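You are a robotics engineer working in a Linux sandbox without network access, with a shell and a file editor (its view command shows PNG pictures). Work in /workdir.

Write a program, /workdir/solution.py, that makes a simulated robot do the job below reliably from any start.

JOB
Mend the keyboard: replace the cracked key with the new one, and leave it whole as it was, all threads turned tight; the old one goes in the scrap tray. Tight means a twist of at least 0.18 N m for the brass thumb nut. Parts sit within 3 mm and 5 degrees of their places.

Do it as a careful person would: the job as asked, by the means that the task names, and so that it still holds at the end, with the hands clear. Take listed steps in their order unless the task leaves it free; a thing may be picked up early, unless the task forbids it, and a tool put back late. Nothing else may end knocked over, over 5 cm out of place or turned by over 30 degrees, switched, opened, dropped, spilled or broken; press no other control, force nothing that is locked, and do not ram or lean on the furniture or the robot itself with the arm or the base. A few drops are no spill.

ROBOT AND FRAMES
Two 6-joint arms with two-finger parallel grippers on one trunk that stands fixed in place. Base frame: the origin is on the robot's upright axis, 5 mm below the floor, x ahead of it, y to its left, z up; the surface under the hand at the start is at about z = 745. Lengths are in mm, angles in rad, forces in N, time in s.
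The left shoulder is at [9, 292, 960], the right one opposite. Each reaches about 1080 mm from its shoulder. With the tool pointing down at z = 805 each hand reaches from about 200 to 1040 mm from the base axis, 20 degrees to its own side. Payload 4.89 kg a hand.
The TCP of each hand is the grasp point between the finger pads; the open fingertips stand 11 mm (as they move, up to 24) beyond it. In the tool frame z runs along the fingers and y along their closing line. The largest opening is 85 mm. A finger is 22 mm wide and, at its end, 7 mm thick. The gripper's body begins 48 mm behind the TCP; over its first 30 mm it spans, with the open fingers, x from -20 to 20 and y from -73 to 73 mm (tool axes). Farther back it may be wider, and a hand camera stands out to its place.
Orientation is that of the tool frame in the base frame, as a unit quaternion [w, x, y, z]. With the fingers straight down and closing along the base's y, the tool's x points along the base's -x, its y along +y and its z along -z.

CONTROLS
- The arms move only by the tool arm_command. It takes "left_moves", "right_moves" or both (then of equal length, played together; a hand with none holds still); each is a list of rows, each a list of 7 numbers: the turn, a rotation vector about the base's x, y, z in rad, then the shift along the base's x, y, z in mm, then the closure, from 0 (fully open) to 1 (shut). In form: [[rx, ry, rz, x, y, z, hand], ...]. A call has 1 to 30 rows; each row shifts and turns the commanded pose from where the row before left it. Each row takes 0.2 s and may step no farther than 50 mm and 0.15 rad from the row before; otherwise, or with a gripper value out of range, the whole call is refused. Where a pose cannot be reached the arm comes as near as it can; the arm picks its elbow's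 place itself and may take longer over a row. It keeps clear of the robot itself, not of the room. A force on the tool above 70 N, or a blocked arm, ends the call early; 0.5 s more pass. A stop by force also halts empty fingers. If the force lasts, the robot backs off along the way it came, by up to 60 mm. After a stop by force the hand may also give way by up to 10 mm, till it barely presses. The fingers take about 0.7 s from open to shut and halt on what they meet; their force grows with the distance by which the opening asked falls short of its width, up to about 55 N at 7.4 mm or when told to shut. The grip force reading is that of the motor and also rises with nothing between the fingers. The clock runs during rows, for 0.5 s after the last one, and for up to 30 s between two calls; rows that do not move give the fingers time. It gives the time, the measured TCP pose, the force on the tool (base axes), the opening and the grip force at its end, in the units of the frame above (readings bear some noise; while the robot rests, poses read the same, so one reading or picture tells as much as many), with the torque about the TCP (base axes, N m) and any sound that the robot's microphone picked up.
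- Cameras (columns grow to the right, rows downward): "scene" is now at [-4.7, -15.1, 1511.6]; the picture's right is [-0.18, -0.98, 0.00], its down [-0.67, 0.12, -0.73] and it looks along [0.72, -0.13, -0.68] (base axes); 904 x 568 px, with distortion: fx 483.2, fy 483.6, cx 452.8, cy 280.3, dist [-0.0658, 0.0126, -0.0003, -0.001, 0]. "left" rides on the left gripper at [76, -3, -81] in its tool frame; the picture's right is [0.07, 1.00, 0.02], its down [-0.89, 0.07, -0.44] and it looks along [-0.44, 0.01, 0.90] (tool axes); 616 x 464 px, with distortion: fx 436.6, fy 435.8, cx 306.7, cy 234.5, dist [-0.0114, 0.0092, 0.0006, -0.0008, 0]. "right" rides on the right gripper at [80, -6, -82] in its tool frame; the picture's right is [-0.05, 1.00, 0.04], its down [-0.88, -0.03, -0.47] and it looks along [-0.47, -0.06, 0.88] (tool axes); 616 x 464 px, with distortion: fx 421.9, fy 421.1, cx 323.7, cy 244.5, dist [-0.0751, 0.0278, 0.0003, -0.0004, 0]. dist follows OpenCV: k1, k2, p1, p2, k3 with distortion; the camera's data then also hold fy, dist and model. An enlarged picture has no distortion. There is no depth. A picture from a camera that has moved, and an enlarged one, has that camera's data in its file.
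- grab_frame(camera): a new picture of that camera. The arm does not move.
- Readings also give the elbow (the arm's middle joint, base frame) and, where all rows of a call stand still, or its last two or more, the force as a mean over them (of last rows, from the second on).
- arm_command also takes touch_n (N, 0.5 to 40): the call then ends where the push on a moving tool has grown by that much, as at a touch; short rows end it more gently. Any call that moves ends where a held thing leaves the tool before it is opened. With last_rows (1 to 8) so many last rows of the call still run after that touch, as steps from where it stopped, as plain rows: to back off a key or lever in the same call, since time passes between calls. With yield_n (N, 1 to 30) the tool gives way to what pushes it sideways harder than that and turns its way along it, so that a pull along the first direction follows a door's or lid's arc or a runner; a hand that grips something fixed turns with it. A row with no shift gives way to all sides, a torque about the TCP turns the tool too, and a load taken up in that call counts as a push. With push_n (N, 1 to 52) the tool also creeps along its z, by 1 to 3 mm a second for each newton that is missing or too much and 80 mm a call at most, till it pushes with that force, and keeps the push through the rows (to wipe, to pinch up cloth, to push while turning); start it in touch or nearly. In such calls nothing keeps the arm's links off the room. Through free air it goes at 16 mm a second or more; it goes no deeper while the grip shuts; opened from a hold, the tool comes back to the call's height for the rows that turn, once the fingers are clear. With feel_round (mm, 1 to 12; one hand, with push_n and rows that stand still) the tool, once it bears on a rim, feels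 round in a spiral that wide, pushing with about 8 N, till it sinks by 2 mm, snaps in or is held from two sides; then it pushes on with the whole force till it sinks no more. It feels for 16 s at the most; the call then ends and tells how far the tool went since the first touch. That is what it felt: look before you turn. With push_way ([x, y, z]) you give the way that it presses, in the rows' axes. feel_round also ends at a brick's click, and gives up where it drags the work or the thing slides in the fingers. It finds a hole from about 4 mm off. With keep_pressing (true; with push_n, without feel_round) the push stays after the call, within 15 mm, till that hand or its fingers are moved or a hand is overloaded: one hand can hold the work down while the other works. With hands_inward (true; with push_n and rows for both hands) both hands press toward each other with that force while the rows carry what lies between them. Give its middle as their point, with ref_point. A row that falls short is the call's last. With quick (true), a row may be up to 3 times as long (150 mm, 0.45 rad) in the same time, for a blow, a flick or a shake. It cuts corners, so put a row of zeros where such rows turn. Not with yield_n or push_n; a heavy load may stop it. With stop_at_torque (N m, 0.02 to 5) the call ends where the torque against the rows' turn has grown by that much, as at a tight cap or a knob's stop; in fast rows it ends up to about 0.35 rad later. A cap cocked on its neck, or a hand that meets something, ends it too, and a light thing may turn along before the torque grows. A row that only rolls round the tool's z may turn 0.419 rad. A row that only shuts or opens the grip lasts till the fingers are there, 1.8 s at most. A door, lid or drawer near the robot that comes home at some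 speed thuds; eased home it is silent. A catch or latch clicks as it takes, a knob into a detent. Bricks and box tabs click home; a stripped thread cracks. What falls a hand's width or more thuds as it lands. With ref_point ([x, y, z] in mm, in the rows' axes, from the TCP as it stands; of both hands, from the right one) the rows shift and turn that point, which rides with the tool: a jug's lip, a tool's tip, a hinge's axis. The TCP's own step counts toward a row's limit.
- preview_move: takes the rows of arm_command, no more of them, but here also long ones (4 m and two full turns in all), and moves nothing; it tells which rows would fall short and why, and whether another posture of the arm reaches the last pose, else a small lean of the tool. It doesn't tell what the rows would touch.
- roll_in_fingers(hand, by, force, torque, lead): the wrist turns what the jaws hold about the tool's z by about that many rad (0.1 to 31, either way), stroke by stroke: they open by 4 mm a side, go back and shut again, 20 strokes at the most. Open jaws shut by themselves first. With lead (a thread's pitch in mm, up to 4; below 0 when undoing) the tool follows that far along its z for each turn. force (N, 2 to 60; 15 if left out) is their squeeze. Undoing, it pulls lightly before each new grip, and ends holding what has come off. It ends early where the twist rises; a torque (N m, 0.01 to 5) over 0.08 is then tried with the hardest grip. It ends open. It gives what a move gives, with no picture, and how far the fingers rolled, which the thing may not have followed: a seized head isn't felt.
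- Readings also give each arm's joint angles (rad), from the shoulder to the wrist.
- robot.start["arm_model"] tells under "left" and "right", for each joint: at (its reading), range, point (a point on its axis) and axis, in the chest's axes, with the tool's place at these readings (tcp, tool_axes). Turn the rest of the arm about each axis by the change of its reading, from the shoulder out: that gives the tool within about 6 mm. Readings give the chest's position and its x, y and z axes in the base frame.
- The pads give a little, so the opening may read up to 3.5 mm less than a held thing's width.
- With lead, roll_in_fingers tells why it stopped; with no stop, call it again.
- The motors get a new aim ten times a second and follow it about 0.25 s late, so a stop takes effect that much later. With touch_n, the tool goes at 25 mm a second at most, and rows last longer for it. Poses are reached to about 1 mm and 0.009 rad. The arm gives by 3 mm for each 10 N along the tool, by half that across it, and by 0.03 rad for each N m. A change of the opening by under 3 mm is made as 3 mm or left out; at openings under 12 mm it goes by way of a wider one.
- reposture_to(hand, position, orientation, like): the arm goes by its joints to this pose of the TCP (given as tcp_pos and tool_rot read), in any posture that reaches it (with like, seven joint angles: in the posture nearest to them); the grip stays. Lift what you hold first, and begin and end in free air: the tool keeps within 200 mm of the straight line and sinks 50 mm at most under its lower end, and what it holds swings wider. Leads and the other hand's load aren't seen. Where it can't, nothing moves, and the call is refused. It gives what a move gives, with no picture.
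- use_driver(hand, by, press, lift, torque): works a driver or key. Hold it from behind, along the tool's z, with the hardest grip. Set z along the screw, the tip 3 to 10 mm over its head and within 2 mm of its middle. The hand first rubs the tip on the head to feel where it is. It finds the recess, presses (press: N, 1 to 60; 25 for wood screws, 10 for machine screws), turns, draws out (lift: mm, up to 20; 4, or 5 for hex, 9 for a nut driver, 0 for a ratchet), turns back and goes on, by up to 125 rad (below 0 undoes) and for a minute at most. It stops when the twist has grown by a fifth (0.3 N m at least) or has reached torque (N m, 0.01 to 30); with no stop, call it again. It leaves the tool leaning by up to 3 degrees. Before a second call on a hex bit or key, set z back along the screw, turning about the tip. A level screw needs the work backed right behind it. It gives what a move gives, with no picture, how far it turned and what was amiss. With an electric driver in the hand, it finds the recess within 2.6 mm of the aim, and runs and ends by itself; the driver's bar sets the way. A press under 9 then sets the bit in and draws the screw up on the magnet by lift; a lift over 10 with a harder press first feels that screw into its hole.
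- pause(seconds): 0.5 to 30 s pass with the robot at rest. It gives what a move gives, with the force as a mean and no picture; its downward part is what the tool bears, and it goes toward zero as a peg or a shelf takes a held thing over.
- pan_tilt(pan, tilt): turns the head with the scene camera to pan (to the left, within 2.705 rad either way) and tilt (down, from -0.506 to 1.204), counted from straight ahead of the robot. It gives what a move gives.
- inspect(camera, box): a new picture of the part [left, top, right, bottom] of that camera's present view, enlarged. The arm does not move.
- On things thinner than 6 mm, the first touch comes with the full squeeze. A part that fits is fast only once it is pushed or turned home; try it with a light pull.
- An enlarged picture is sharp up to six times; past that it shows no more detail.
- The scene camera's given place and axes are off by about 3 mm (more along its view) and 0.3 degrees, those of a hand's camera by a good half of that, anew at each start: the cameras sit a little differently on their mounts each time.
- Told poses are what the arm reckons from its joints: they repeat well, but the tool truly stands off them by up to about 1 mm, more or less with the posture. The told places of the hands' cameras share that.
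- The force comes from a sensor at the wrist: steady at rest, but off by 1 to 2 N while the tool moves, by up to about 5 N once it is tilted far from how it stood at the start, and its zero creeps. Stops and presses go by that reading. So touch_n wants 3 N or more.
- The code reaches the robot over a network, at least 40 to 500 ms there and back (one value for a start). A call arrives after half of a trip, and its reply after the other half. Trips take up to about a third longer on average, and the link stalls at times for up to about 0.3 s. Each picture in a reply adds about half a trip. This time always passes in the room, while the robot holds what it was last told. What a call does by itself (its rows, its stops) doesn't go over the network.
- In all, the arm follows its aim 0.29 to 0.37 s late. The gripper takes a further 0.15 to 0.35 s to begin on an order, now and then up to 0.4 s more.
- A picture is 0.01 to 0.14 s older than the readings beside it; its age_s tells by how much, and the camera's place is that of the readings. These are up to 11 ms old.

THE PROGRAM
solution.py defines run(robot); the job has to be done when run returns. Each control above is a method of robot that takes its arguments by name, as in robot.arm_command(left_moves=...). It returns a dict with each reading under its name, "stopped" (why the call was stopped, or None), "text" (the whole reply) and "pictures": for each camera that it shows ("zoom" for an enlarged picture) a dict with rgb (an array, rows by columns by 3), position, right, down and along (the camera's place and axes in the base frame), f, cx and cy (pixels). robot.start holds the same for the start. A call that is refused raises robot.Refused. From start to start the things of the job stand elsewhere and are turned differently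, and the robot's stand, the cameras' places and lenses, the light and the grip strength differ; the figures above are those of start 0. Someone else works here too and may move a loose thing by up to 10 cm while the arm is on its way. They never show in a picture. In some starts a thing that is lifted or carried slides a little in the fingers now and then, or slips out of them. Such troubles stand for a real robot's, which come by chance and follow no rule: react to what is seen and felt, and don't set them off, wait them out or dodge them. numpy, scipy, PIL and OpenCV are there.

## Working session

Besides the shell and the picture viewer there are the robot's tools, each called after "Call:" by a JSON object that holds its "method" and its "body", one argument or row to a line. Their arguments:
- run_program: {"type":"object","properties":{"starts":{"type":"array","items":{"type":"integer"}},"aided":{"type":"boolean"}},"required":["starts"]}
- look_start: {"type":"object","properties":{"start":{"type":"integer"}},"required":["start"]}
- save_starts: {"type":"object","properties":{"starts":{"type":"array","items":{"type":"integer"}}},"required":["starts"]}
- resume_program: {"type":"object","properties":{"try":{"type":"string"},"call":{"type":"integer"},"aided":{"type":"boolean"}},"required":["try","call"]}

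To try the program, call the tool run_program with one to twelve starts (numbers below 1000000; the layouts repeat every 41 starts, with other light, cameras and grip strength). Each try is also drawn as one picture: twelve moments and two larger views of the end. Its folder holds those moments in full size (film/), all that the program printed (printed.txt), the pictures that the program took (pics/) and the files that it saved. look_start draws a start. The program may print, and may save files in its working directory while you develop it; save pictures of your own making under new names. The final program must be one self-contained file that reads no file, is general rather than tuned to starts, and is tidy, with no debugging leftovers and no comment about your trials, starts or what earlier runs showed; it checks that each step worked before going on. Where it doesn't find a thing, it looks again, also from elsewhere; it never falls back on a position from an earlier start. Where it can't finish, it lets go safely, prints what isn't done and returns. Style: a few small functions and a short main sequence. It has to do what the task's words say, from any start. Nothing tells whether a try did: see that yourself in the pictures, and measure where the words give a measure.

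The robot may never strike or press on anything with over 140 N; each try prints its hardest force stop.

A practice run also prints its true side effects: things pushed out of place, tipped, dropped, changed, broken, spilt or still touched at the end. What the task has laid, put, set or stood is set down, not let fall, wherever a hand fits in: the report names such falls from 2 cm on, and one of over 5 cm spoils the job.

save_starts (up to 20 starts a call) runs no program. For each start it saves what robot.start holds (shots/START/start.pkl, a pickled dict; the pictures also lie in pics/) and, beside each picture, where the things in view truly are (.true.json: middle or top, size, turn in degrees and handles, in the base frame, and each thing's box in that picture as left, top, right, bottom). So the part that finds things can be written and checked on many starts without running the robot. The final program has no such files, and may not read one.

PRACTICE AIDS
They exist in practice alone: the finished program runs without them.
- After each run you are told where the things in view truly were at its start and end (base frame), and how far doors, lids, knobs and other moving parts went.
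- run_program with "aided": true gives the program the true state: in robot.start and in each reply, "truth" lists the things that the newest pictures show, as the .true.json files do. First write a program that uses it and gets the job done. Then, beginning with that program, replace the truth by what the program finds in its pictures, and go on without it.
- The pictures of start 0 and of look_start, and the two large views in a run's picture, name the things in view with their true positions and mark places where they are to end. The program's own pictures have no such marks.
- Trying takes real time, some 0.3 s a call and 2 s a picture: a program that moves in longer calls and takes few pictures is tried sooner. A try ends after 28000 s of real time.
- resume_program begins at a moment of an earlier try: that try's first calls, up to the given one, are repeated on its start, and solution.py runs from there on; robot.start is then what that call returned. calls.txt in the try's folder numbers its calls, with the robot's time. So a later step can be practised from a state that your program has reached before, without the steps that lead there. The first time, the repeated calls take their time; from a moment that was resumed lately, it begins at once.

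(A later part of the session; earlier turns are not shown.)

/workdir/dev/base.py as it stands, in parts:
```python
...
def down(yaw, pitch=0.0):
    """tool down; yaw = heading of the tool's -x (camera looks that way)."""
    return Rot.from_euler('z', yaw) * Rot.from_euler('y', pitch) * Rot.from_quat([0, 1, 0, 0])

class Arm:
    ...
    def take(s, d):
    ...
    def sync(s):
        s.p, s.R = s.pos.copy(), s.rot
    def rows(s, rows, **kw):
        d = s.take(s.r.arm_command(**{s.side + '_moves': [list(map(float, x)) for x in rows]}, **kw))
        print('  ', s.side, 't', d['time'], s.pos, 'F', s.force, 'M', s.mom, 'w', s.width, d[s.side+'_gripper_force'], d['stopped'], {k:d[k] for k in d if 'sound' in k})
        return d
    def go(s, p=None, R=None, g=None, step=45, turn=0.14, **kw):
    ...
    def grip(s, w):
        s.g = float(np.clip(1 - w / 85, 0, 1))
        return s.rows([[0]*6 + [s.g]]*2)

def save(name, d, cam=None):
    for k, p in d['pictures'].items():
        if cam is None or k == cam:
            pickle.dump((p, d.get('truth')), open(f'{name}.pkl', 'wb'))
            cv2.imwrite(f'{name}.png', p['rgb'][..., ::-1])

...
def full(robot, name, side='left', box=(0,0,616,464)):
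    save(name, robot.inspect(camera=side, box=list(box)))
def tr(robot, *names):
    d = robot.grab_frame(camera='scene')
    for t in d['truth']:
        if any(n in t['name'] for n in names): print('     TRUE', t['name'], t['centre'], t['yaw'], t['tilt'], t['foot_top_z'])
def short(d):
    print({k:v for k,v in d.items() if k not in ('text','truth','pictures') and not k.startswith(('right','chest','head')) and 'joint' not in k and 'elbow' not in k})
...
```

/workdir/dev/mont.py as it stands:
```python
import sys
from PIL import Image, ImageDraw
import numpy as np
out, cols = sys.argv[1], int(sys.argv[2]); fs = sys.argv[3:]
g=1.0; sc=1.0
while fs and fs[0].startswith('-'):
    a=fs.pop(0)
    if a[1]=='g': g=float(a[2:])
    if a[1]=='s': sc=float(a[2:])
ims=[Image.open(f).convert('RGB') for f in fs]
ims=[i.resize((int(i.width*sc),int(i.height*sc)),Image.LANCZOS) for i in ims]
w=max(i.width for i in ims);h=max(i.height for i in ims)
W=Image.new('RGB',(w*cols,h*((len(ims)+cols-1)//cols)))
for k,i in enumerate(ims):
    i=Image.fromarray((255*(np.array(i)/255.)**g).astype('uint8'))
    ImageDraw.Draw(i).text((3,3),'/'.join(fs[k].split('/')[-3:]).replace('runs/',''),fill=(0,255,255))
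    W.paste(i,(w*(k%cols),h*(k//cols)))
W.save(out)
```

Call:
{"method": "resume_program", "body": {
  "try": "003_start5",
  "call": 54,
  "aided": true
}}

```text
start 5: the program ran to its end; ended at 525 s after 61 calls; force stops 0; side effects: wk worn is still touched; picture: runs/004_start5/film.png
truly, at the start (base frame, mm): c piano key middle [562.0, 151.0, 784.0], turned -77.0 degrees; c sharp piano key middle [590.0, 148.0, 785.0], turned -77.0 degrees; new key middle [607.0, -84.0, 753.0], turned -84.0 degrees; d sharp piano key middle [596.0, 120.0, 785.0], turned -77.0 degrees; e piano key middle [572.0, 104.0, 784.0], turned -77.0 degrees; f piano key middle [578.0, 81.0, 784.0], turned -77.0 degrees; f sharp piano key middle [605.0, 78.0, 785.0], turned -77.0 degrees; g piano key middle [583.0, 58.0, 784.0], turned -77.0 degrees; g sharp piano key middle [611.0, 52.0, 785.0], turned -77.0 degrees; a piano key middle [588.0, 34.0, 784.0], turned -77.0 degrees; a sharp piano key middle [617.0, 25.0, 785.0], turned -77.0 degrees; b piano key middle [593.0, 11.0, 784.0], turned -77.0 degrees; key stop rail middle [653.0, 98.0, 799.0], turned -77.0 degrees; name board middle [559.0, 77.0, 816.0], turned -77.0 degrees; brass thumb nut middle [631.0, 198.0, 813.0], turned -77.0 degrees; brass thumb nut middle [676.0, -2.0, 813.0], turned -77.0 degrees
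truly, at the end (base frame, mm): c piano key middle [562.0, 151.0, 784.0], turned -77.0 degrees; c sharp piano key middle [590.0, 148.0, 785.0], turned -77.0 degrees; new key middle [607.0, -84.0, 753.0], turned -84.0 degrees; d sharp piano key middle [596.0, 120.0, 785.0], turned -77.0 degrees; e piano key middle [572.0, 104.0, 784.0], turned -77.0 degrees; f piano key middle [578.0, 81.0, 784.0], turned -77.0 degrees; f sharp piano key middle [605.0, 78.0, 785.0], turned -77.0 degrees; g piano key middle [583.0, 58.0, 784.0], turned -77.0 degrees; g sharp piano key middle [611.0, 52.0, 785.0], turned -77.0 degrees; a piano key middle [588.0, 34.0, 784.0], turned -77.0 degrees; a sharp piano key middle [617.0, 25.0, 785.0], turned -77.0 degrees; b piano key middle [593.0, 11.0, 784.0], turned -77.0 degrees; key stop rail middle [503.0, 434.0, 744.0], turned -77.0 degrees; name board middle [415.0, 360.0, 761.0], turned -78.0 degrees; brass thumb nut middle [614.0, 269.0, 745.0], turned 103.0 degrees; cracked key middle [601.0, -144.0, 863.0], turned -86.0 degrees
```

```bash
cd /workdir; cd runs/004*; cat log.txt | cut -c1-400; python3 ../../dev/mont.py /tmp/a.png 3 -g0.7 nut_held.png nut_held_z.png nut_table.png rail[013].png key[124].png
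```

```text
   left t 271.1 [630.3 198.1 873.3] F [-0.3 -0.1 -0.8] M [ 0.   -0.05  0.  ] w 24.7 44.3 None {}
        err [-0.2 -0.1  0.5] [0.    0.    0.001]
   left t 275.4 [614.7 268.9 886. ] F [-0.2 -0.2 -0.3] M [ 0.01 -0.04  0.01] w 24.7 43.6 None {}
        err [-0.3  0.6  1.1] [-0.004  0.002  0.003]
   left t 276.7 [613.7 268.7 772.4] F [-0.2 -0.1  0.3] M [ 0.02 -0.02  0.03] w 24.7 43.8 None {}
        err [-1.3  0.4  0.4] [-0.004  0.002  0.005]
   left t 278.7 [614.3 268.8 764.8] F [0.7 0.8 1.1] M [-0.1   0.05  0.05] w 24.7 43.7 stopped in row 7 (left hand): touch;  {}
   left t 280.4 [614.2 268.7 764.8] F [0.3 0.8 1. ] M [-0.12  0.04  0.05] w 39.5 0.1 None {}
   left t 281.9 [613.6 268.9 914.7] F [ 0.4 -0.2 -0.1] M [0.03 0.07 0.01] w 39.5 0.2 None {}
        err [-0.6  0.2 -0.1] [ 0.    -0.002  0.   ]
   left t 284.2 [675.3  -2.2 901.6] F [-0.6  0.1  0.5] M [-0.03 -0.09  0.02] w 39.5 0.0 None {}
        err [-0.6 -0.4 -0.4] [ 0.004  0.002 -0.   ]
   left t 285.3 [675.7  -1.1 832.2] F [0.1 0.2 0.9] M [-0.03  0.02  0.02] w 39.5 0.1 None {}
        err [-0.2  0.7  0.7] [0. 0. 0.]
{'stopped': None, 'time': 353.7, 'left_tcp_pos': [675.2, -1.8, 834.4], 'left_tool_rot': [-0.005, 0.878, -0.479, 0.006], 'left_ft_force': [0.4, 1.2, -0.2], 'left_mean force': [0.49, 1.15, -0.15], 'left_moment': [-0.16, 0.05, 0.01], 'left_gripper_width': 37.6, 'left_gripper_force': 0.1, 'fingers rolled': -14.486, 'strokes': 6}
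     TRUE brass thumb nut [614.0, 269.0, 745.0] 103.0 0 [738.0, 752.0]
     TRUE brass thumb nut [676.0, -2.0, 815.0] 33.0 0 [808.0, 822.0]
{'stopped': None, 'time': 419.5, 'left_tcp_pos': [675.5, -1.5, 836.3], 'left_tool_rot': [0.0, 0.88, -0.475, -0.004], 'left_ft_force': [0.1, 0.1, 0.2], 'left_mean force': [-0.05, 0.38, 0.33], 'left_moment': [-0.03, 0.01, 0.01], 'left_gripper_width': 37.6, 'left_gripper_force': 0.0, 'fingers rolled': -12.566, 'strokes': 5}
     TRUE brass thumb nut [614.0, 269.0, 745.0] 103.0 0 [738.0, 752.0]
     TRUE brass thumb nut [676.0, -2.0, 817.0] 34.0 0 [810.0, 824.0]
{'stopped': 'it has come off its thread and is still held', 'time': 466.0, 'left_tcp_pos': [675.4, -2.3, 842.6], 'left_tool_rot': [0.002, 0.882, -0.472, 0.003], 'left_ft_force': [0.4, 0.6, -0.6], 'left_moment': [-0.08, 0.06, 0.0], 'left_gripper_width': 24.7, 'left_gripper_force': 44.2, 'fingers rolled': -9.425, 'strokes': 4}
     TRUE brass thumb nut [614.0, 269.0, 745.0] 103.0 0 [738.0, 752.0]
     TRUE brass thumb nut [675.0, -2.0, 823.0] -146.0 1 [816.0, 831.0]
   left t 468.4 [675.3  -2.3 882.8] F [-1.3  0.3 -0.2] M [-0.04 -0.18  0.  ] w 24.7 43.4 None {}
        err [-0.1  0.   0.2] [-0.001 -0.002  0.   ]
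   left t 472.1 [545.2 252.8 895.5] F [ 0.3 -0.4 -0.3] M [0.07 0.02 0.02] w 24.7 44.3 None {}
        err [0.3 0.3 0.3] [-0.002  0.004  0.003]
   left t 473.5 [545.5 252.5 772. ] F [-0.1  0.1  0.4] M [-0.03 -0.01  0.02] w 24.7 43.8 None {}
        err [0.6 0.  0. ] [0.002 0.002 0.003]
   left t 475.2 [545.3 252.3 767.4] F [0.3 0.2 0.1] M [-0.04  0.01  0.02] w 24.7 44.1 stopped in row 5 (left hand): touch;  {}
   left t 476.7 [545.3 252.3 767.4] F [0.1 0.2 0.6] M [-0.03 -0.01  0.04] w 44.8 0.1 None {}
   left t 478.2 [545.1 252.3 917.3] F [-0.1  0.3 -0.1] M [-0.05 -0.01  0.01] w 44.8 0.1 None {}
        err [-0.2  0.  -0.1] [ 0.    -0.002 -0.   ]
   left t 481.3 [653.3  97.4 901.6] F [-0.7  0.4  0.2] M [-0.06 -0.1   0.02] w 44.8 0.1 None {}
        err [-0.1 -0.6 -0.4] [0.002 0.009 0.002]
   left t 482.6 [653.8  97.3 817.2] F [0.4 0.5 0.8] M [-0.07  0.05  0.02] w 44.8 0.1 None {}
        err [ 0.4 -0.7  0.1] [-0.001  0.008  0.004]
   left t 484.5 [653.8  97.5 816.9] F [0.6 0.3 1.4] M [-0.05  0.08  0.02] w 24.3 43.5 None {}
   left t 488.4 [653.4  97.4 847.1] F [-0.1  0.5 -1.7] M [-0.06  0.    0.  ] w 24.3 43.8 None {}
        err [-0.4 -0.1  0.2] [0.001 0.007 0.004]
   left t 489.6 [652.9  97.9 887.6] F [-0.2  0.2  0. ] M [-0.04 -0.03  0.  ] w 24.3 43.3 None {}
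        err [-0.5  0.5  0.5] [-0.001  0.006  0.004]
   left t 492.3 [503.8 433.6 895.1] F [-0.1 -0.5 -0.2] M [ 0.08 -0.03  0.01] w 24.3 43.6 None {}
        err [-0.5  0.9 -0.1] [-0.     0.003  0.004]
   left t 493.6 [503.4 433.4 771.9] F [0.1 0.2 0.6] M [-0.03  0.01  0.02] w 24.3 43.0 None {}
        err [-0.9  0.7 -0.1] [-0.     0.003  0.004]
   left t 495.7 [503.8 433.6 762.1] F [0.7 0.3 1.1] M [-0.01  0.07  0.02] w 24.3 44.1 stopped in row 8 (left hand): touch;  {}
   left t 497.4 [503.8 433.5 762.2] F [0.4 0.3 0.8] M [-0.04  0.05  0.02] w 45.2 0.0 None {}
   left t 498.9 [502.4 433.5 912.4] F [0.4 0.  0. ] M [0.   0.04 0.  ] w 45.2 0.1 None {}
        err [-1.4  0.   0.2] [0. 0. 0.]
   left t 502.2 [576.3 129.7 901.7] F [-0.5  0.4  0.3] M [-0.05 -0.06  0.02] w 45.2 0.0 None {}
        err [-0.9 -0.5 -0.3] [-0.002 -0.    -0.005]
   left t 503.7 [576.1 130.  901.3] F [-0.1 -0.1  0.4] M [ 0.01 -0.02  0.01] w 22.4 0.0 None {}
   left t 505.0 [576.4 130.5 828.4] F [-0.2  0.9  0.7] M [-0.13 -0.04  0.02] w 22.4 0.0 None {}
        err [-0.8  0.3 -0.5] [-0.     0.002 -0.005]
   left t 508.4 [576.7 130.1 817.5] F [-0.5  0.6  0.9] M [-0.08 -0.06  0.03] w 22.4 0.2 stopped in row 13 (left hand): touch;  {}
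   left t 509.3 [576.5 130.3 818.5] F [-0.5 -0.1  0.4] M [ 0.01 -0.08  0.02] w 22.4 0.0 None {}
        err [-0.2  0.2 -0.5] [-0.002 -0.     0.   ]
   left t 510.8 [576.5 130.3 818.5] F [-1.2  0.2  1.5] M [ 0.02 -0.06  0.02] w 13.3 44.1 None {}
   left t 513.3 [576.2 130.3 826.2] F [-0.4  0.4  0. ] M [-0.07 -0.05  0.  ] w 13.3 43.9 None {}
        err [-0.3  0.  -0.3] [-0.002  0.002  0.   ]
     TRUE c sharp piano key [590.0, 148.0, 785.0] -77.0 0 [769.0, 800.0]
     TRUE d sharp piano key [596.0, 120.0, 785.0] -77.0 0 [769.0, 800.0]
   left t 515.8 [576.5 130.1 834.1] F [-0.1  0.  -1.5] M [0.01 0.   0.  ] w 13.3 44.0 None {}
        err [ 0.3 -0.2 -0.1] [-0.002 -0.     0.   ]
     TRUE c sharp piano key [590.0, 148.0, 785.0] -77.0 0 [769.0, 800.0]
     TRUE d sharp piano key [596.0, 120.0, 785.0] -77.0 0 [769.0, 800.0]
   left t 518.3 [576.  130.3 841.8] F [-0.3  0.9 -1. ] M [-0.13 -0.03  0.  ] w 13.3 43.4 None {}
        err [-0.5  0.2 -0.3] [-0.002  0.002  0.   ]
     TRUE c sharp piano key [590.0, 148.0, 785.0] -77.0 0 [769.0, 800.0]
     TRUE d sharp piano key [596.0, 120.0, 785.0] -77.0 0 [769.0, 800.0]
   left t 520.8 [576.1 130.2 850.3] F [ 0.4  0.3 -1.1] M [-0.04  0.08  0.  ] w 13.3 43.9 None {}
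        err [ 0.1 -0.1  0.5] [-0.002 -0.     0.   ]
     TRUE c sharp piano key [590.0, 148.0, 785.0] -77.0 0 [769.0, 800.0]
     TRUE d sharp piano key [596.0, 120.0, 785.0] -77.0 0 [769.0, 800.0]
   left t 522.2 [575.5 130.4 890.6] F [-0.3  0.7 -1.2] M [-0.1  -0.05  0.  ] w 13.3 43.8 None {}
        err [-0.6  0.2  0.3] [-0.     0.002  0.   ]
   left t 524.6 [ 610.7 -143.1  898.1] F [ 0.   0.7 -0.6] M [-0.09  0.02  0.01] w 13.3 44.0 None {}
        err [-14.3 106.9  -1.9] [0.    0.002 0.062]
```

View /tmp/a.png

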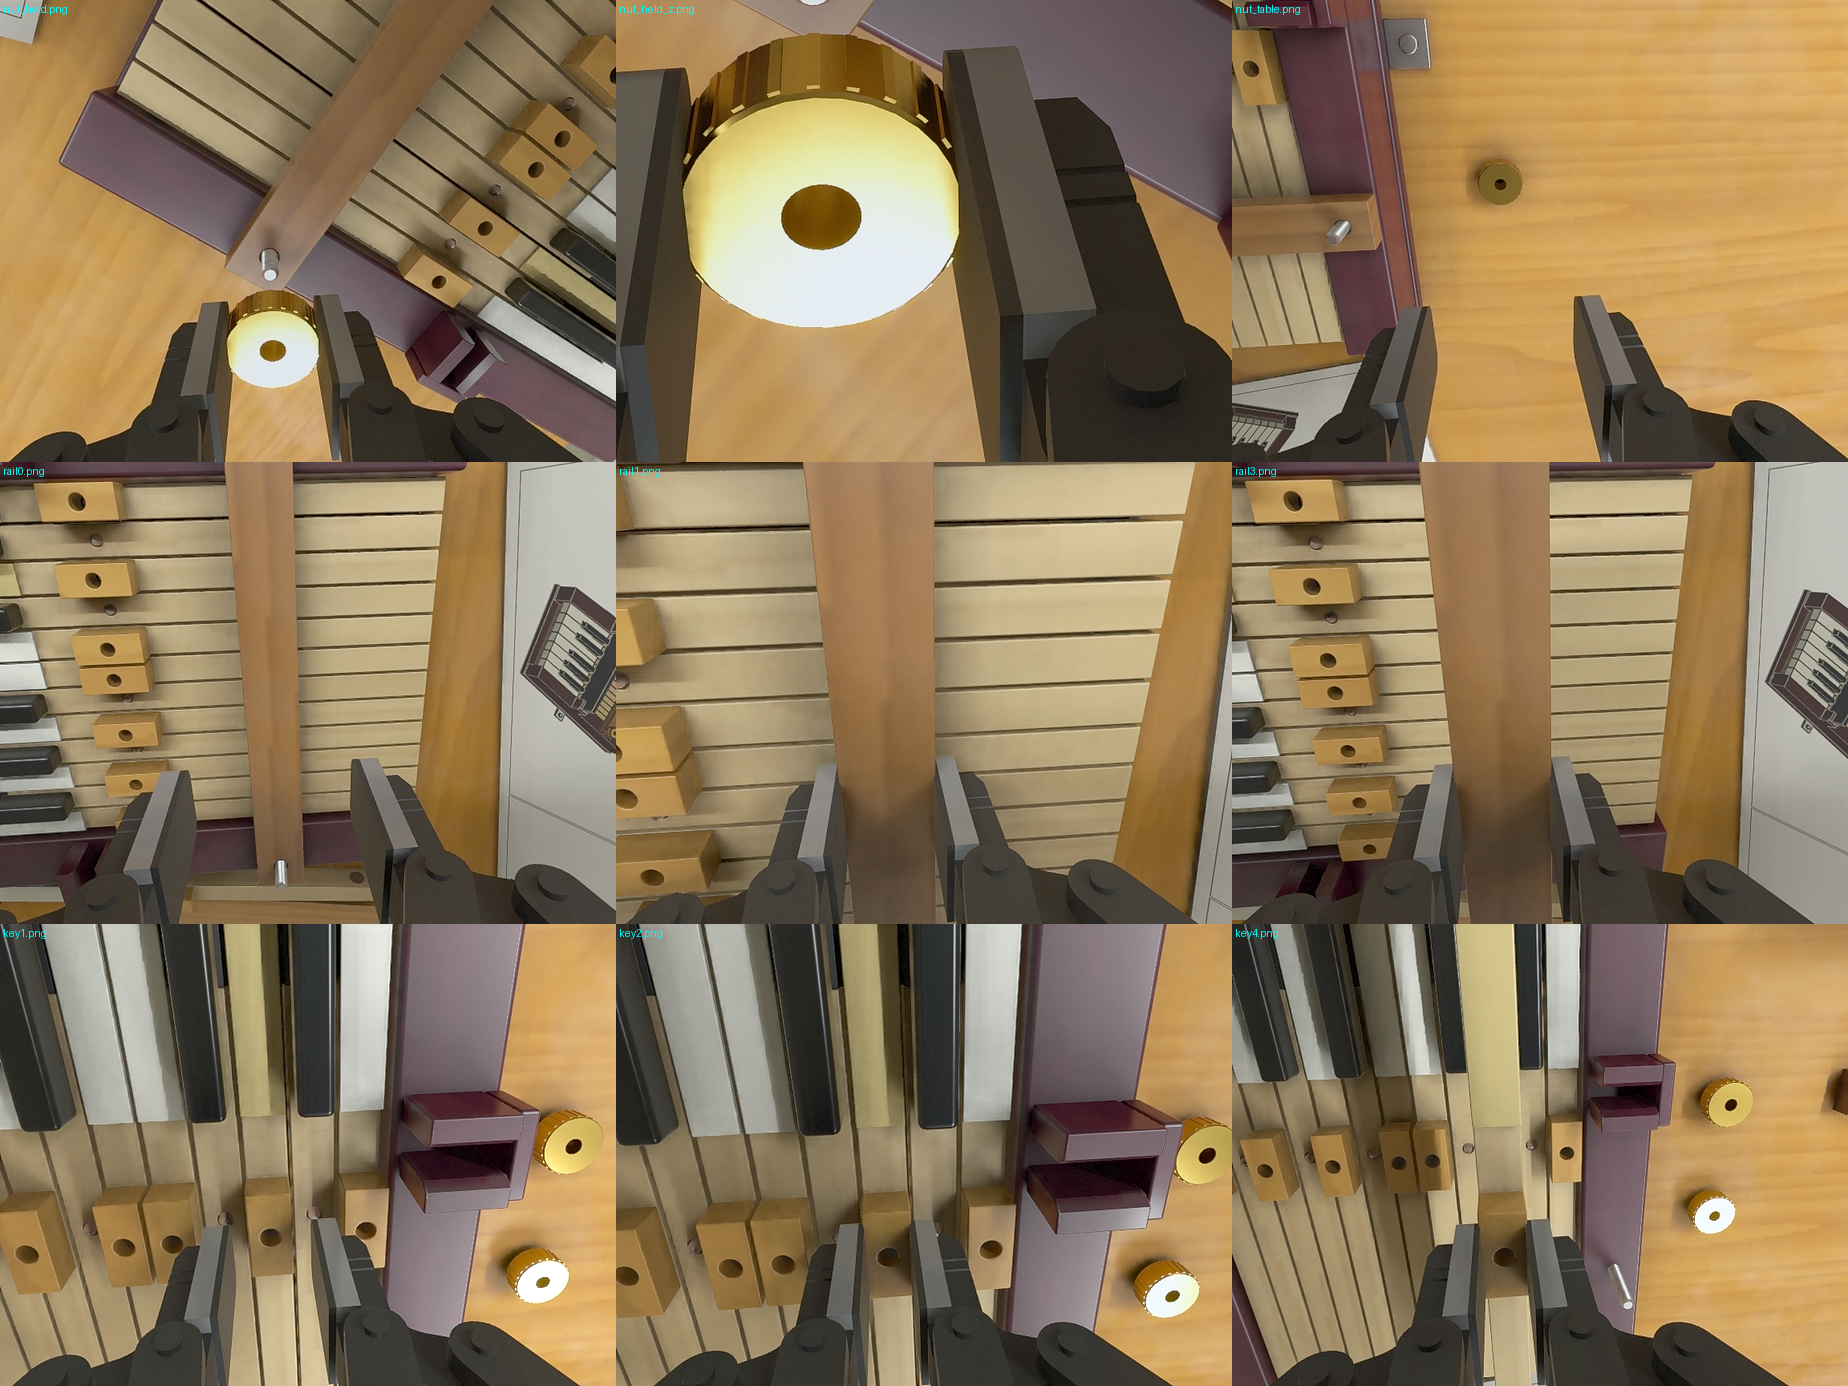

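```bash
cd /workdir && tail -12 runs/004*/calls.txt; cat dev/base.py - > solution.py <<'E'
def exact(L,p,R):
    L.go(p,R)
    for i in range(2):
        L.go(L.p+(p-L.pos), R*L.rot.inv()*L.R)
def run(robot):
    global print
    L = Arm(robot, 'left'); L.g=1
    P=print; print=lambda *a:None
    R = Arm(robot, 'right')
    p0=np.array([576.5,130.3,818.5]); R0=down(y+np.pi/2)
    L.go(p0+230*z)
    R.go([600,-130,900], down(y+np.pi, -1.3)); full(robot,'under','right')
    save('seat', robot.inspect(camera='scene', box=[300,240,450,380]))
    R.go([500,-400,1000], down(0))
    for du,dv,dy,dp in [(0,0,0,0),(1,0,0,0),(-1,0,0,0),(2,0,0,0),(-2,0,0,0),(0,1,0,0),(0,-1,0,0),(0,2,0,0),(0,-2,0,0),(0,-3,0,0),(0,0,.007,0),(0,0,-.007,0),(0,0,.015,0),(0,0,0,.03),(0,0,0,-.03),(0,0,0,0)]:
        Rr=down(y+np.pi/2+dy,dp)
        exact(L,p0+du*u+dv*v+40*z,Rr)
        L.go(L.p-45*z, step=1.5, touch_n=4)
        P('KEY',du,dv,dy,dp,'->',np.round([(L.pos-p0)@a for a in (u,v,z)],1),L.force,L.mom)
        L.go(L.p*[1,1,0]+(p0[2]+40)*z, step=4)
    tr(robot,'crack','c sharp','d sharp'); full(robot,'k')
    exact(L,p0+40*z,R0); L.go(L.p-45*z, step=1.5, touch_n=4); L.grip(22); L.go(L.p+120*z)
    tr(robot,'crack','c sharp','d sharp')
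    L.go([503.8,433.6,900], down(y), g=0.5); L.go(L.p-40*u); full(robot,'railt'); full(robot,'railtz',box=(208,0,408,150)); exact(L,np.array([503.8,433.6,762.6]), down(y+.004)); L.grip(0); L.go(L.p+140*z)
    p0=np.array([653.8,97.5,817.4])
    for du,dv,dy,dp in [(0,0,0,0),(.7,0,0,0),(-.7,0,0,0),(1.4,0,0,0),(-1.4,0,0,0),(0,.7,0,0),(0,-.7,0,0),(0,1.4,0,0),(0,-1.4,0,0),(0,2.2,0,0),(0,-2.2,0,0),(0,0,.01,0),(0,0,-.01,0),(0,0,0,.03),(0,0,0,0)]:
        Rr=down(y+dy+.004,dp)
        L.go(L.p*[1,1,0]+(p0[2]+40)*z, step=4) if L.p[2]<p0[2]+40 else L.go(p0+80*z)
        exact(L,p0+du*u+dv*v+35*z,Rr)
        L.go(L.p-40*z, step=1.5, touch_n=4)
        P('RAIL',du,dv,dy,dp,'->',np.round([(L.pos-p0)@a for a in (u,v,z)],1),L.force,L.mom)
    L.grip(40); L.go(L.p+100*z); tr(robot,'rail')
    L.go([614.3,268.8,900], down(y+np.pi/2)); exact(L,np.array([614.3,268.8,764]), down(y+np.pi/2)); L.grip(0); L.go(L.p+140*z)
    p0=np.array([630.7,198,831.3])
    for du,dv in [(0,0),(.7,0),(-.7,0),(1.4,0),(-1.4,0),(0,.7),(0,-.7),(0,1.4),(0,-1.4),(2.2,0),(0,0)]:
        L.go(L.p*[1,1,0]+(p0[2]+20)*z, step=4) if L.p[2]<p0[2]+40 else L.go(p0+80*z)
        exact(L,p0+du*u+dv*v+20*z,R0)
        L.go(L.p-20*z, step=1, touch_n=4)
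        P('NUT',du,dv,'->',np.round([(L.pos-p0)@a for a in (u,v,z)],1),L.force,L.mom,L.width)
    for i in range(5):
        d=L.take(robot.roll_in_fingers(hand='left', by=31, force=15, torque=0.3, lead=1.0)); print=P; short(d); tr(robot,'nut')
        if d['stopped']: break
E
```

```text
104 515.9 s grab_frame
105 518.3 s arm_command
106 518.4 s grab_frame
107 520.8 s arm_command
108 520.9 s grab_frame
109 521.0 s inspect
110 521.2 s inspect
111 522.2 s arm_command
112 522.3 s inspect
113 524.6 s arm_command
114 524.7 s inspect
115 524.9 s grab_frame
```

Call:
{"method": "resume_program", "body": {
  "try": "004_start5",
  "call": 111,
  "aided": true
}}

```text
start 5: the program ran to its end; ended at 1083 s after 248 calls; force stops 0; side effects: the hand isn't clear of wk nut0; picture: runs/005_start5/film.png
truly, at the start (base frame, mm): c piano key middle [562.0, 151.0, 784.0], turned -77.0 degrees; c sharp piano key middle [590.0, 148.0, 785.0], turned -77.0 degrees; new key middle [607.0, -84.0, 753.0], turned -84.0 degrees; d sharp piano key middle [596.0, 120.0, 785.0], turned -77.0 degrees; e piano key middle [572.0, 104.0, 784.0], turned -77.0 degrees; f piano key middle [578.0, 81.0, 784.0], turned -77.0 degrees; f sharp piano key middle [605.0, 78.0, 785.0], turned -77.0 degrees; g piano key middle [583.0, 58.0, 784.0], turned -77.0 degrees; g sharp piano key middle [611.0, 52.0, 785.0], turned -77.0 degrees; a piano key middle [588.0, 34.0, 784.0], turned -77.0 degrees; a sharp piano key middle [617.0, 25.0, 785.0], turned -77.0 degrees; b piano key middle [593.0, 11.0, 784.0], turned -77.0 degrees; key stop rail middle [653.0, 98.0, 799.0], turned -77.0 degrees; name board middle [559.0, 77.0, 816.0], turned -77.0 degrees; brass thumb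 nut middle [631.0, 198.0, 813.0], turned -77.0 degrees; brass thumb nut middle [676.0, -2.0, 813.0], turned -77.0 degrees
truly, at the end (base frame, mm): c piano key middle [562.0, 151.0, 784.0], turned -77.0 degrees; c sharp piano key middle [590.0, 148.0, 785.0], turned -77.0 degrees; new key middle [607.0, -84.0, 753.0], turned -84.0 degrees; d sharp piano key middle [596.0, 120.0, 785.0], turned -77.0 degrees; e piano key middle [572.0, 104.0, 784.0], turned -77.0 degrees; f piano key middle [578.0, 81.0, 784.0], turned -77.0 degrees; f sharp piano key middle [605.0, 78.0, 785.0], turned -77.0 degrees; g piano key middle [583.0, 58.0, 784.0], turned -77.0 degrees; g sharp piano key middle [611.0, 52.0, 785.0], turned -77.0 degrees; a piano key middle [588.0, 34.0, 784.0], turned -77.0 degrees; a sharp piano key middle [617.0, 25.0, 785.0], turned -77.0 degrees; b piano key middle [593.0, 11.0, 784.0], turned -77.0 degrees; key stop rail middle [653.0, 98.0, 799.0], turned -77.0 degrees; name board middle [415.0, 360.0, 761.0], turned -78.0 degrees; brass thumb nut middle [631.0, 198.0, 813.0], turned -123.0 degrees; brass thumb nut middle [546.0, 252.0, 745.0], turned 103.0 degrees
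```

```bash
cd /workdir; cd runs/005*; cat log.txt | cut -c1-500; python3 ../../dev/mont.py /tmp/a.png 2 -g0.7 under.png seat.png railt.png railtz.png
```

```text
KEY 0 0 0 0 -> [-0.1  0.5 17.5] [ 0.3  0.8 -0.5] [-0.12  0.05  0.02]
KEY 1 0 0 0 -> [ 0.7 -0.3  0. ] [-0.2  0.1  0.9] [ 0.04  0.   -0.02]
KEY -1 0 0 0 -> [-1.5  0.1 21.6] [0.  0.  1.2] [ 0.   -0.01  0.03]
KEY 2 0 0 0 -> [ 1.7 -0.3 17.6] [-0.2  0.5 -0.5] [-0.02 -0.06  0.02]
KEY -2 0 0 0 -> [-2.3 -0.6 21.6] [ 0.1 -0.6  0.9] [0.07 0.04 0.01]
KEY 0 1 0 0 -> [ 0.6  0.7 18.1] [-0.3  0.2  0.5] [-0.06 -0.04  0.02]
KEY 0 -1 0 0 -> [-0.1 -0.5 18.6] [0.8 0.5 0. ] [-0.05 -0.07  0.02]
KEY 0 2 0 0 -> [-0.6  1.1 20. ] [-0.9  0.7  0.6] [-0.16  0.04  0.02]
KEY 0 -2 0 0 -> [ 0.7 -2.7 21.5] [-0.7 -0.4  1.1] [ 0.03 -0.09  0.03]
KEY 0 -3 0 0 -> [-0.1 -2.7 21.6] [-0.4  0.9  0.8] [-0.14 -0.04  0.03]
KEY 0 0 0.007 0 -> [0.5 0.3 0. ] [-0.1 -0.2  1. ] [ 0.02 -0.04  0.02]
KEY 0 0 -0.007 0 -> [0.9 0.2 0.1] [0.7 0.2 0.1] [-0.04  0.04  0.03]
KEY 0 0 0.015 0 -> [ 0.3 -0.2 17.9] [-0.3 -0.4  0.5] [ 0.04 -0.03  0.02]
KEY 0 0 0 0.03 -> [ 0.4 -0.7 21.3] [ 0.4 -0.3  0.6] [0.03 0.03 0.02]
KEY 0 0 0 -0.03 -> [ 0.4 -1.1  0.3] [-0.1  1.1  0.9] [-0.15 -0.01  0.02]
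KEY 0 0 0 0 -> [0.2 0.1 0.1] [-0.2 -0.1  1.2] [-0.08 -0.07  0.02]
RAIL 0 0 0 0 -> [-0.3 -0.2  5.7] [ 0.  -0.6  0.2] [0.18 0.   0.01]
RAIL 0.7 0 0 0 -> [ 0.3  0.6 25.4] [0.  0.3 1. ] [-0.1  -0.04  0.01]
RAIL -0.7 0 0 0 -> [-0.5 -0.5  5.6] [ 0.9 -0.9  0.3] [0.1  0.08 0.02]
RAIL 1.4 0 0 0 -> [ 0.9 -0.  26.5] [-0.6  1.8  0.3] [-0.2  -0.06 -0.01]
RAIL -1.4 0 0 0 -> [-0.6 -0.4  7.5] [-0.9 -1.3 -0.6] [ 0.05 -0.12 -0.01]
RAIL 0 0.7 0 0 -> [ 0.5  0.7 25.4] [-0.4 -0.2 -0.5] [ 0.04 -0.07  0.02]
RAIL 0 -0.7 0 0 -> [-0.3 -0.2  6. ] [-0.1  0.4 -0.5] [-0.01 -0.01  0.  ]
RAIL 0 1.4 0 0 -> [-0.   1.6 32.3] [-0.3  0.1 -0.4] [ 0.01 -0.05  0.01]
RAIL 0 -1.4 0 0 -> [-0.3 -1.   6.3] [-0.5  0.1  0.3] [ 0.13 -0.09 -0.01]
RAIL 0 2.2 0 0 -> [ 0.4  1.4 26. ] [-0.1  0.6 -0.1] [-0.14 -0.04  0.04]
RAIL 0 -2.2 0 0 -> [-0.2 -1.5 24.9] [ 1.1  0.5 -0.6] [-0.01 -0.07  0.04]
RAIL 0 0 0.01 0 -> [ 0.5  0.3 26. ] [-1.   0.2  1.1] [-0.24 -0.21 -0.01]
RAIL 0 0 -0.01 0 -> [-0.1  0.2  5.3] [-0.6  0.5  1.7] [0.17 0.01 0.04]
RAIL 0 0 0 0.03 -> [ 0.2 -0.2  2.9] [-0.6 -0.3  0.1] [-0.02 -0.11  0.02]
RAIL 0 0 0 0 -> [ 0.2 -0.1  5.3] [-0.9 -0.4  1.7] [ 0.23 -0.12  0.  ]
NUT 0 0 -> [0.3 0.3 5.9] [ 0.1 -0.8  0.5] [ 0.01 -0.1   0.02] 24.7
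NUT 0.7 0 -> [ 1.  -0.3 12.2] [ 0.3 -0.1 -0.5] [ 0.03 -0.04  0.01] 24.7
NUT -0.7 0 -> [-0.5  0.2 12.4] [ 0.4 -1.  -0.3] [-0.03 -0.15  0.01] 24.7
NUT 1.4 0 -> [ 1.4  0.7 13. ] [ 0.7 -0.2  0.5] [0.11 0.11 0.01] 24.7
NUT -1.4 0 -> [-0.7  0.1 12.9] [1.2 0.  0.6] [-0.09  0.05  0.02] 24.7
NUT 0 0.7 -> [0.3 0.3 5.6] [-0.2 -0.2  0.4] [0.06 0.01 0.02] 24.7
NUT 0 -0.7 -> [ 0.2 -0.2 12.2] [ 0.6  0.4 -1.8] [-0.05 -0.1   0.01] 24.7
NUT 0 1.4 -> [ 0.5  0.9 12.6] [-0.6  0.2 -0.3] [-0.04 -0.05  0.01] 24.7
NUT 0 -1.4 -> [ 0.4 -2.2 14.5] [0.3 0.  0.9] [-0.01  0.02  0.02] 24.7
NUT 2.2 0 -> [ 1.5  0.2 11.6] [-1.2  1.   0.5] [-0.05 -0.15  0.02] 24.3
NUT 0 0 -> [0.2 0.6 4.2] [0.5 0.  0.3] [-0.04  0.04  0.02] 24.3
{'stopped': None, 'time': 993.5, 'left_tcp_pos': [631.3, 197.7, 833.8], 'left_tool_rot': [-0.007, 0.981, 0.194, 0.002], 'left_ft_force': [-0.9, 0.1, -0.6], 'left_mean force': [-0.8, 0.11, -0.83], 'left_moment': [-0.02, -0.14, 0.01], 'left_gripper_width': 36.5, 'left_gripper_force': 0.1, 'fingers rolled': 18.675, 'strokes': 7}
     TRUE brass thumb nut [631.0, 198.0, 815.0] 111.0 0 [808.0, 822.0]
     TRUE brass thumb nut [546.0, 252.0, 745.0] 103.0 0 [738.0, 752.0]
{'stopped': None, 'time': 1059.2, 'left_tcp_pos': [631.5, 197.8, 830.6], 'left_tool_rot': [-0.006, 0.981, 0.192, 0.001], 'left_ft_force': [0.1, -0.5, 0.0], 'left_mean force': [-0.07, -0.41, -0.42], 'left_moment': [0.06, 0.01, 0.01], 'left_gripper_width': 37.6, 'left_gripper_force': 0.1, 'fingers rolled': 15.708, 'strokes': 6}
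     TRUE brass thumb nut [631.0, 198.0, 813.0] -70.0 0 [806.0, 820.0]
     TRUE brass thumb nut [546.0, 252.0, 745.0] 103.0 0 [738.0, 752.0]
{'stopped': 'the twist at the wrist rose to the torque asked for', 'time': 1082.7, 'left_tcp_pos': [630.8, 197.7, 830.4], 'left_tool_rot': [0.0, -0.247, 0.969, 0.004], 'left_ft_force': [0.4, 0.1, -0.8], 'left_mean force': [0.41, 0.23, -0.64], 'left_moment': [-0.02, 0.03, 0.01], 'left_gripper_width': 37.6, 'left_gripper_force': 0.2, 'fingers rolled': 0.663, 'strokes': 2}
     TRUE brass thumb nut [631.0, 198.0, 813.0] -123.0 0 [805.0, 820.0]
     TRUE brass thumb nut [546.0, 252.0, 745.0] 103.0 0 [738.0, 752.0]
```

View /tmp/a.png

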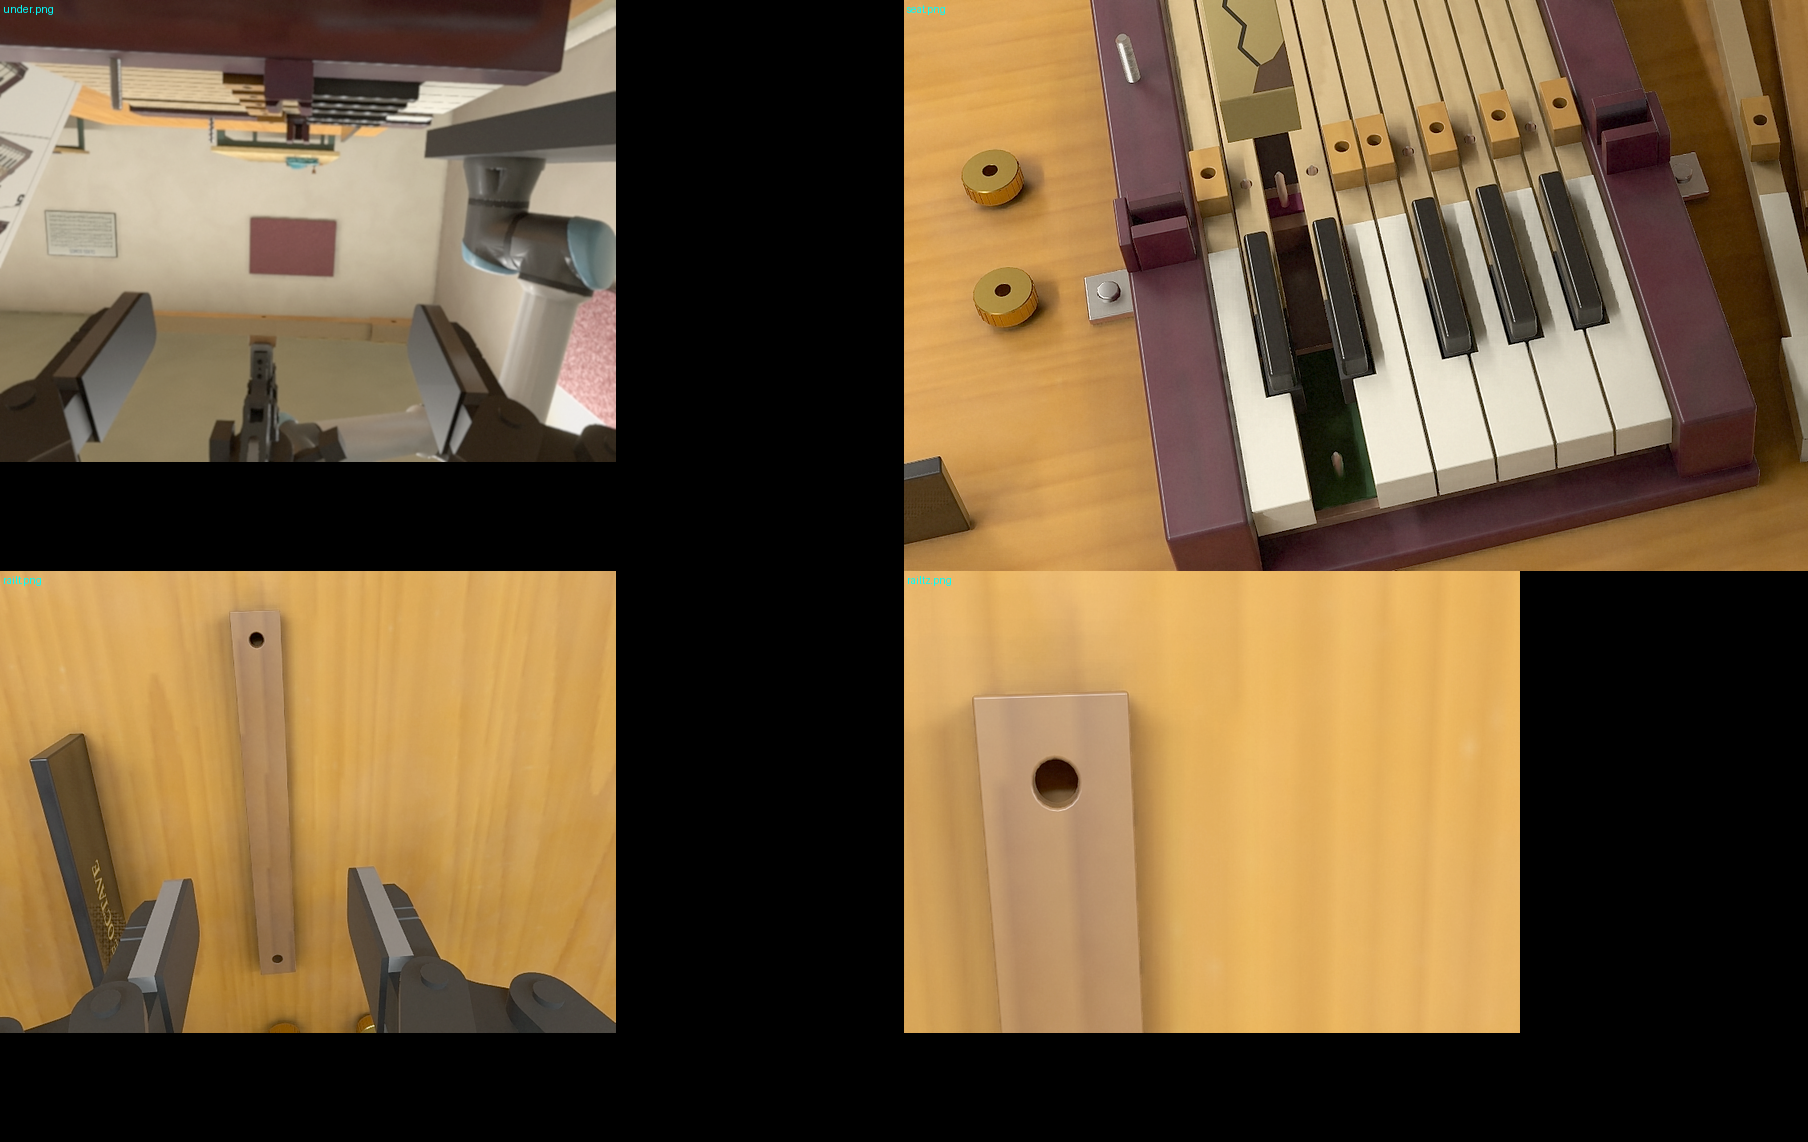

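```bash
cd /workdir && cat dev/base.py - > solution.py <<'E'
def exact(L,p,R,n=2,P=None):
    L.go(p,R)
    for i in range(n):
        if P: P('   err',np.round(L.pos-p,1),np.round(1000*(L.rot*R.inv()).as_rotvec()))
        L.go(L.p+(p-L.pos), R*L.rot.inv()*L.R)
def spiral(L,rad,push,turn=0,n=30,loops=3):
    k=np.arange(n+1); r=rad*np.minimum(k/(n-3),(n-k)/3); a=k*2*np.pi*loops/(n-3)
    pts=np.stack([0*k,0*k,turn*r/rad*np.sin(a*1.6),r*np.cos(a),r*np.sin(a),0*k],1)
    d=L.rows([[*x,L.g] for x in np.diff(pts,axis=0)],push_n=push); L.sync(); return d
def run(robot):
    global print
    L = Arm(robot, 'left'); L.g=1
    P=print; print=lambda *a:None
    p0=np.array([576.5,130.3,818.5])+0.6*u; R0=down(y+np.pi/2)
    for k in range(3):
        P('settle'); exact(L,p0+(60+30*k)*z+30*k*u,R0,6,P)
    def rep(*a): P(*a,'->',np.round([(L.pos-p0)@a for a in (u,v,z)],1),L.force,np.round(L.mom-np.cross([0,0,.145],L.force),2),L.last['time'],L.last['stopped'])
    for du,dv,dy in [(1.2,0,0),(-1.2,0,0),(0,1.5,0),(0,-1.5,0),(-1,1,.012)]:
        L.go(L.p*[1,1,0]+(p0[2]+40)*z, step=4)
        exact(L,p0+du*u+dv*v+28*z,down(y+np.pi/2+dy))
        L.go(L.p-35*z, step=1.5, touch_n=3); rep('KEY',du,dv,dy)
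        for i in range(3):
            if L.pos[2]<p0[2]+2: break
            spiral(L,2.0,3,.01); rep('   sp')
    tr(robot,'c sharp','d sharp'); P(L.last['text'])
    L.grip(22); L.go(L.p+120*z)
    L.go([503.8,433.6,900], down(y), g=0.5);exact(L,np.array([503.8,433.6,765.6]), down(y+.004)); L.go(L.p-3*z); L.grip(0); L.go(L.p+140*z)
    p0=np.array([653.8,97.5,817.4])-.2*u-.4*v
    for du,dv,dy in [(1.2,0,0),(-1.2,0,0),(0,1.5,0),(0,-1,0.01),(-1,1,.012)]:
        L.go(L.p*[1,1,0]+(p0[2]+40)*z, step=4) if L.p[2]<p0[2]+40 else L.go(p0+80*z)
        exact(L,p0+du*u+dv*v+35*z,down(y+dy))
        L.go(L.p-40*z, step=1.5, touch_n=3); rep('RAIL',du,dv,dy)
        for i in range(3):
            if L.pos[2]<p0[2]+15: break
            spiral(L,2.0,2,.01); rep('   sp')
        L.go(L.p-20*z, step=1.5, touch_n=8); rep('   home')
    L.grip(40); L.go(L.p+100*z); tr(robot,'rail')
    L.go([614.3,268.8,900], down(y+np.pi/2)); exact(L,np.array([614.3,268.8,767]), down(y+np.pi/2)); L.go(L.p-3*z); L.grip(0); L.go(L.p+140*z)
    p0=np.array([630.7,198,831.3])+.3*u+.3*v
    for k,(du,dv) in enumerate([(1.2,0),(-1.2,0),(0,1.5),(1,-1.5),(-1,1),(-1,-1)]):
        L.go(L.p*[1,1,0]+(p0[2]+20)*z, step=4) if L.p[2]<p0[2]+40 else L.go(p0+80*z)
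        exact(L,p0+du*u+dv*v+20*z,R0)
        L.go(L.p-20*z, step=1, touch_n=3); rep('NUT',du,dv)
        if k>2:
            L.rows([[0]*6+[1]]*3, push_n=5, feel_round=3); L.sync(); rep('   feel'); P([x for x in L.last['text'].split('\n') if not x.startswith(('left_','right_','chest','head'))])
        for i in range(3):
            if L.pos[2]<p0[2]+8: break
            spiral(L,2.0,3); rep('   sp')
E
```

```text
(no output)
```

Call:
{"method": "resume_program", "body": {
  "try": "004_start5",
  "call": 111,
  "aided": true
}}

```text
start 5: the program ran to its end; ended at 836 s after 146 calls; force stops 0; side effects: wk nut0 is still touched; picture: runs/006_start5/film.png
truly, at the start (base frame, mm): c piano key middle [562.0, 151.0, 784.0], turned -77.0 degrees; c sharp piano key middle [590.0, 148.0, 785.0], turned -77.0 degrees; new key middle [607.0, -84.0, 753.0], turned -84.0 degrees; d sharp piano key middle [596.0, 120.0, 785.0], turned -77.0 degrees; e piano key middle [572.0, 104.0, 784.0], turned -77.0 degrees; f piano key middle [578.0, 81.0, 784.0], turned -77.0 degrees; f sharp piano key middle [605.0, 78.0, 785.0], turned -77.0 degrees; g piano key middle [583.0, 58.0, 784.0], turned -77.0 degrees; g sharp piano key middle [611.0, 52.0, 785.0], turned -77.0 degrees; a piano key middle [588.0, 34.0, 784.0], turned -77.0 degrees; a sharp piano key middle [617.0, 25.0, 785.0], turned -77.0 degrees; b piano key middle [593.0, 11.0, 784.0], turned -77.0 degrees; key stop rail middle [653.0, 98.0, 799.0], turned -77.0 degrees; name board middle [559.0, 77.0, 816.0], turned -77.0 degrees; brass thumb nut middle [631.0, 198.0, 813.0], turned -77.0 degrees; brass thumb nut middle [676.0, -2.0, 813.0], turned -77.0 degrees
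truly, at the end (base frame, mm): c piano key middle [562.0, 151.0, 784.0], turned -77.0 degrees; c sharp piano key middle [590.0, 148.0, 785.0], turned -77.0 degrees; new key middle [607.0, -84.0, 753.0], turned -84.0 degrees; d sharp piano key middle [597.0, 119.0, 785.0], turned -77.0 degrees; e piano key middle [572.0, 104.0, 784.0], turned -77.0 degrees; f piano key middle [578.0, 81.0, 784.0], turned -77.0 degrees; f sharp piano key middle [605.0, 78.0, 785.0], turned -77.0 degrees; g piano key middle [583.0, 58.0, 784.0], turned -77.0 degrees; g sharp piano key middle [611.0, 52.0, 785.0], turned -77.0 degrees; a piano key middle [588.0, 34.0, 784.0], turned -77.0 degrees; a sharp piano key middle [617.0, 25.0, 785.0], turned -77.0 degrees; b piano key middle [593.0, 11.0, 784.0], turned -77.0 degrees; key stop rail middle [654.0, 98.0, 799.0], turned -77.0 degrees; name board middle [415.0, 360.0, 761.0], turned -78.0 degrees; brass thumb nut middle [631.0, 198.0, 818.0], turned 103.0 degrees; brass thumb nut middle [546.0, 252.0, 745.0], turned 103.0 degrees
```

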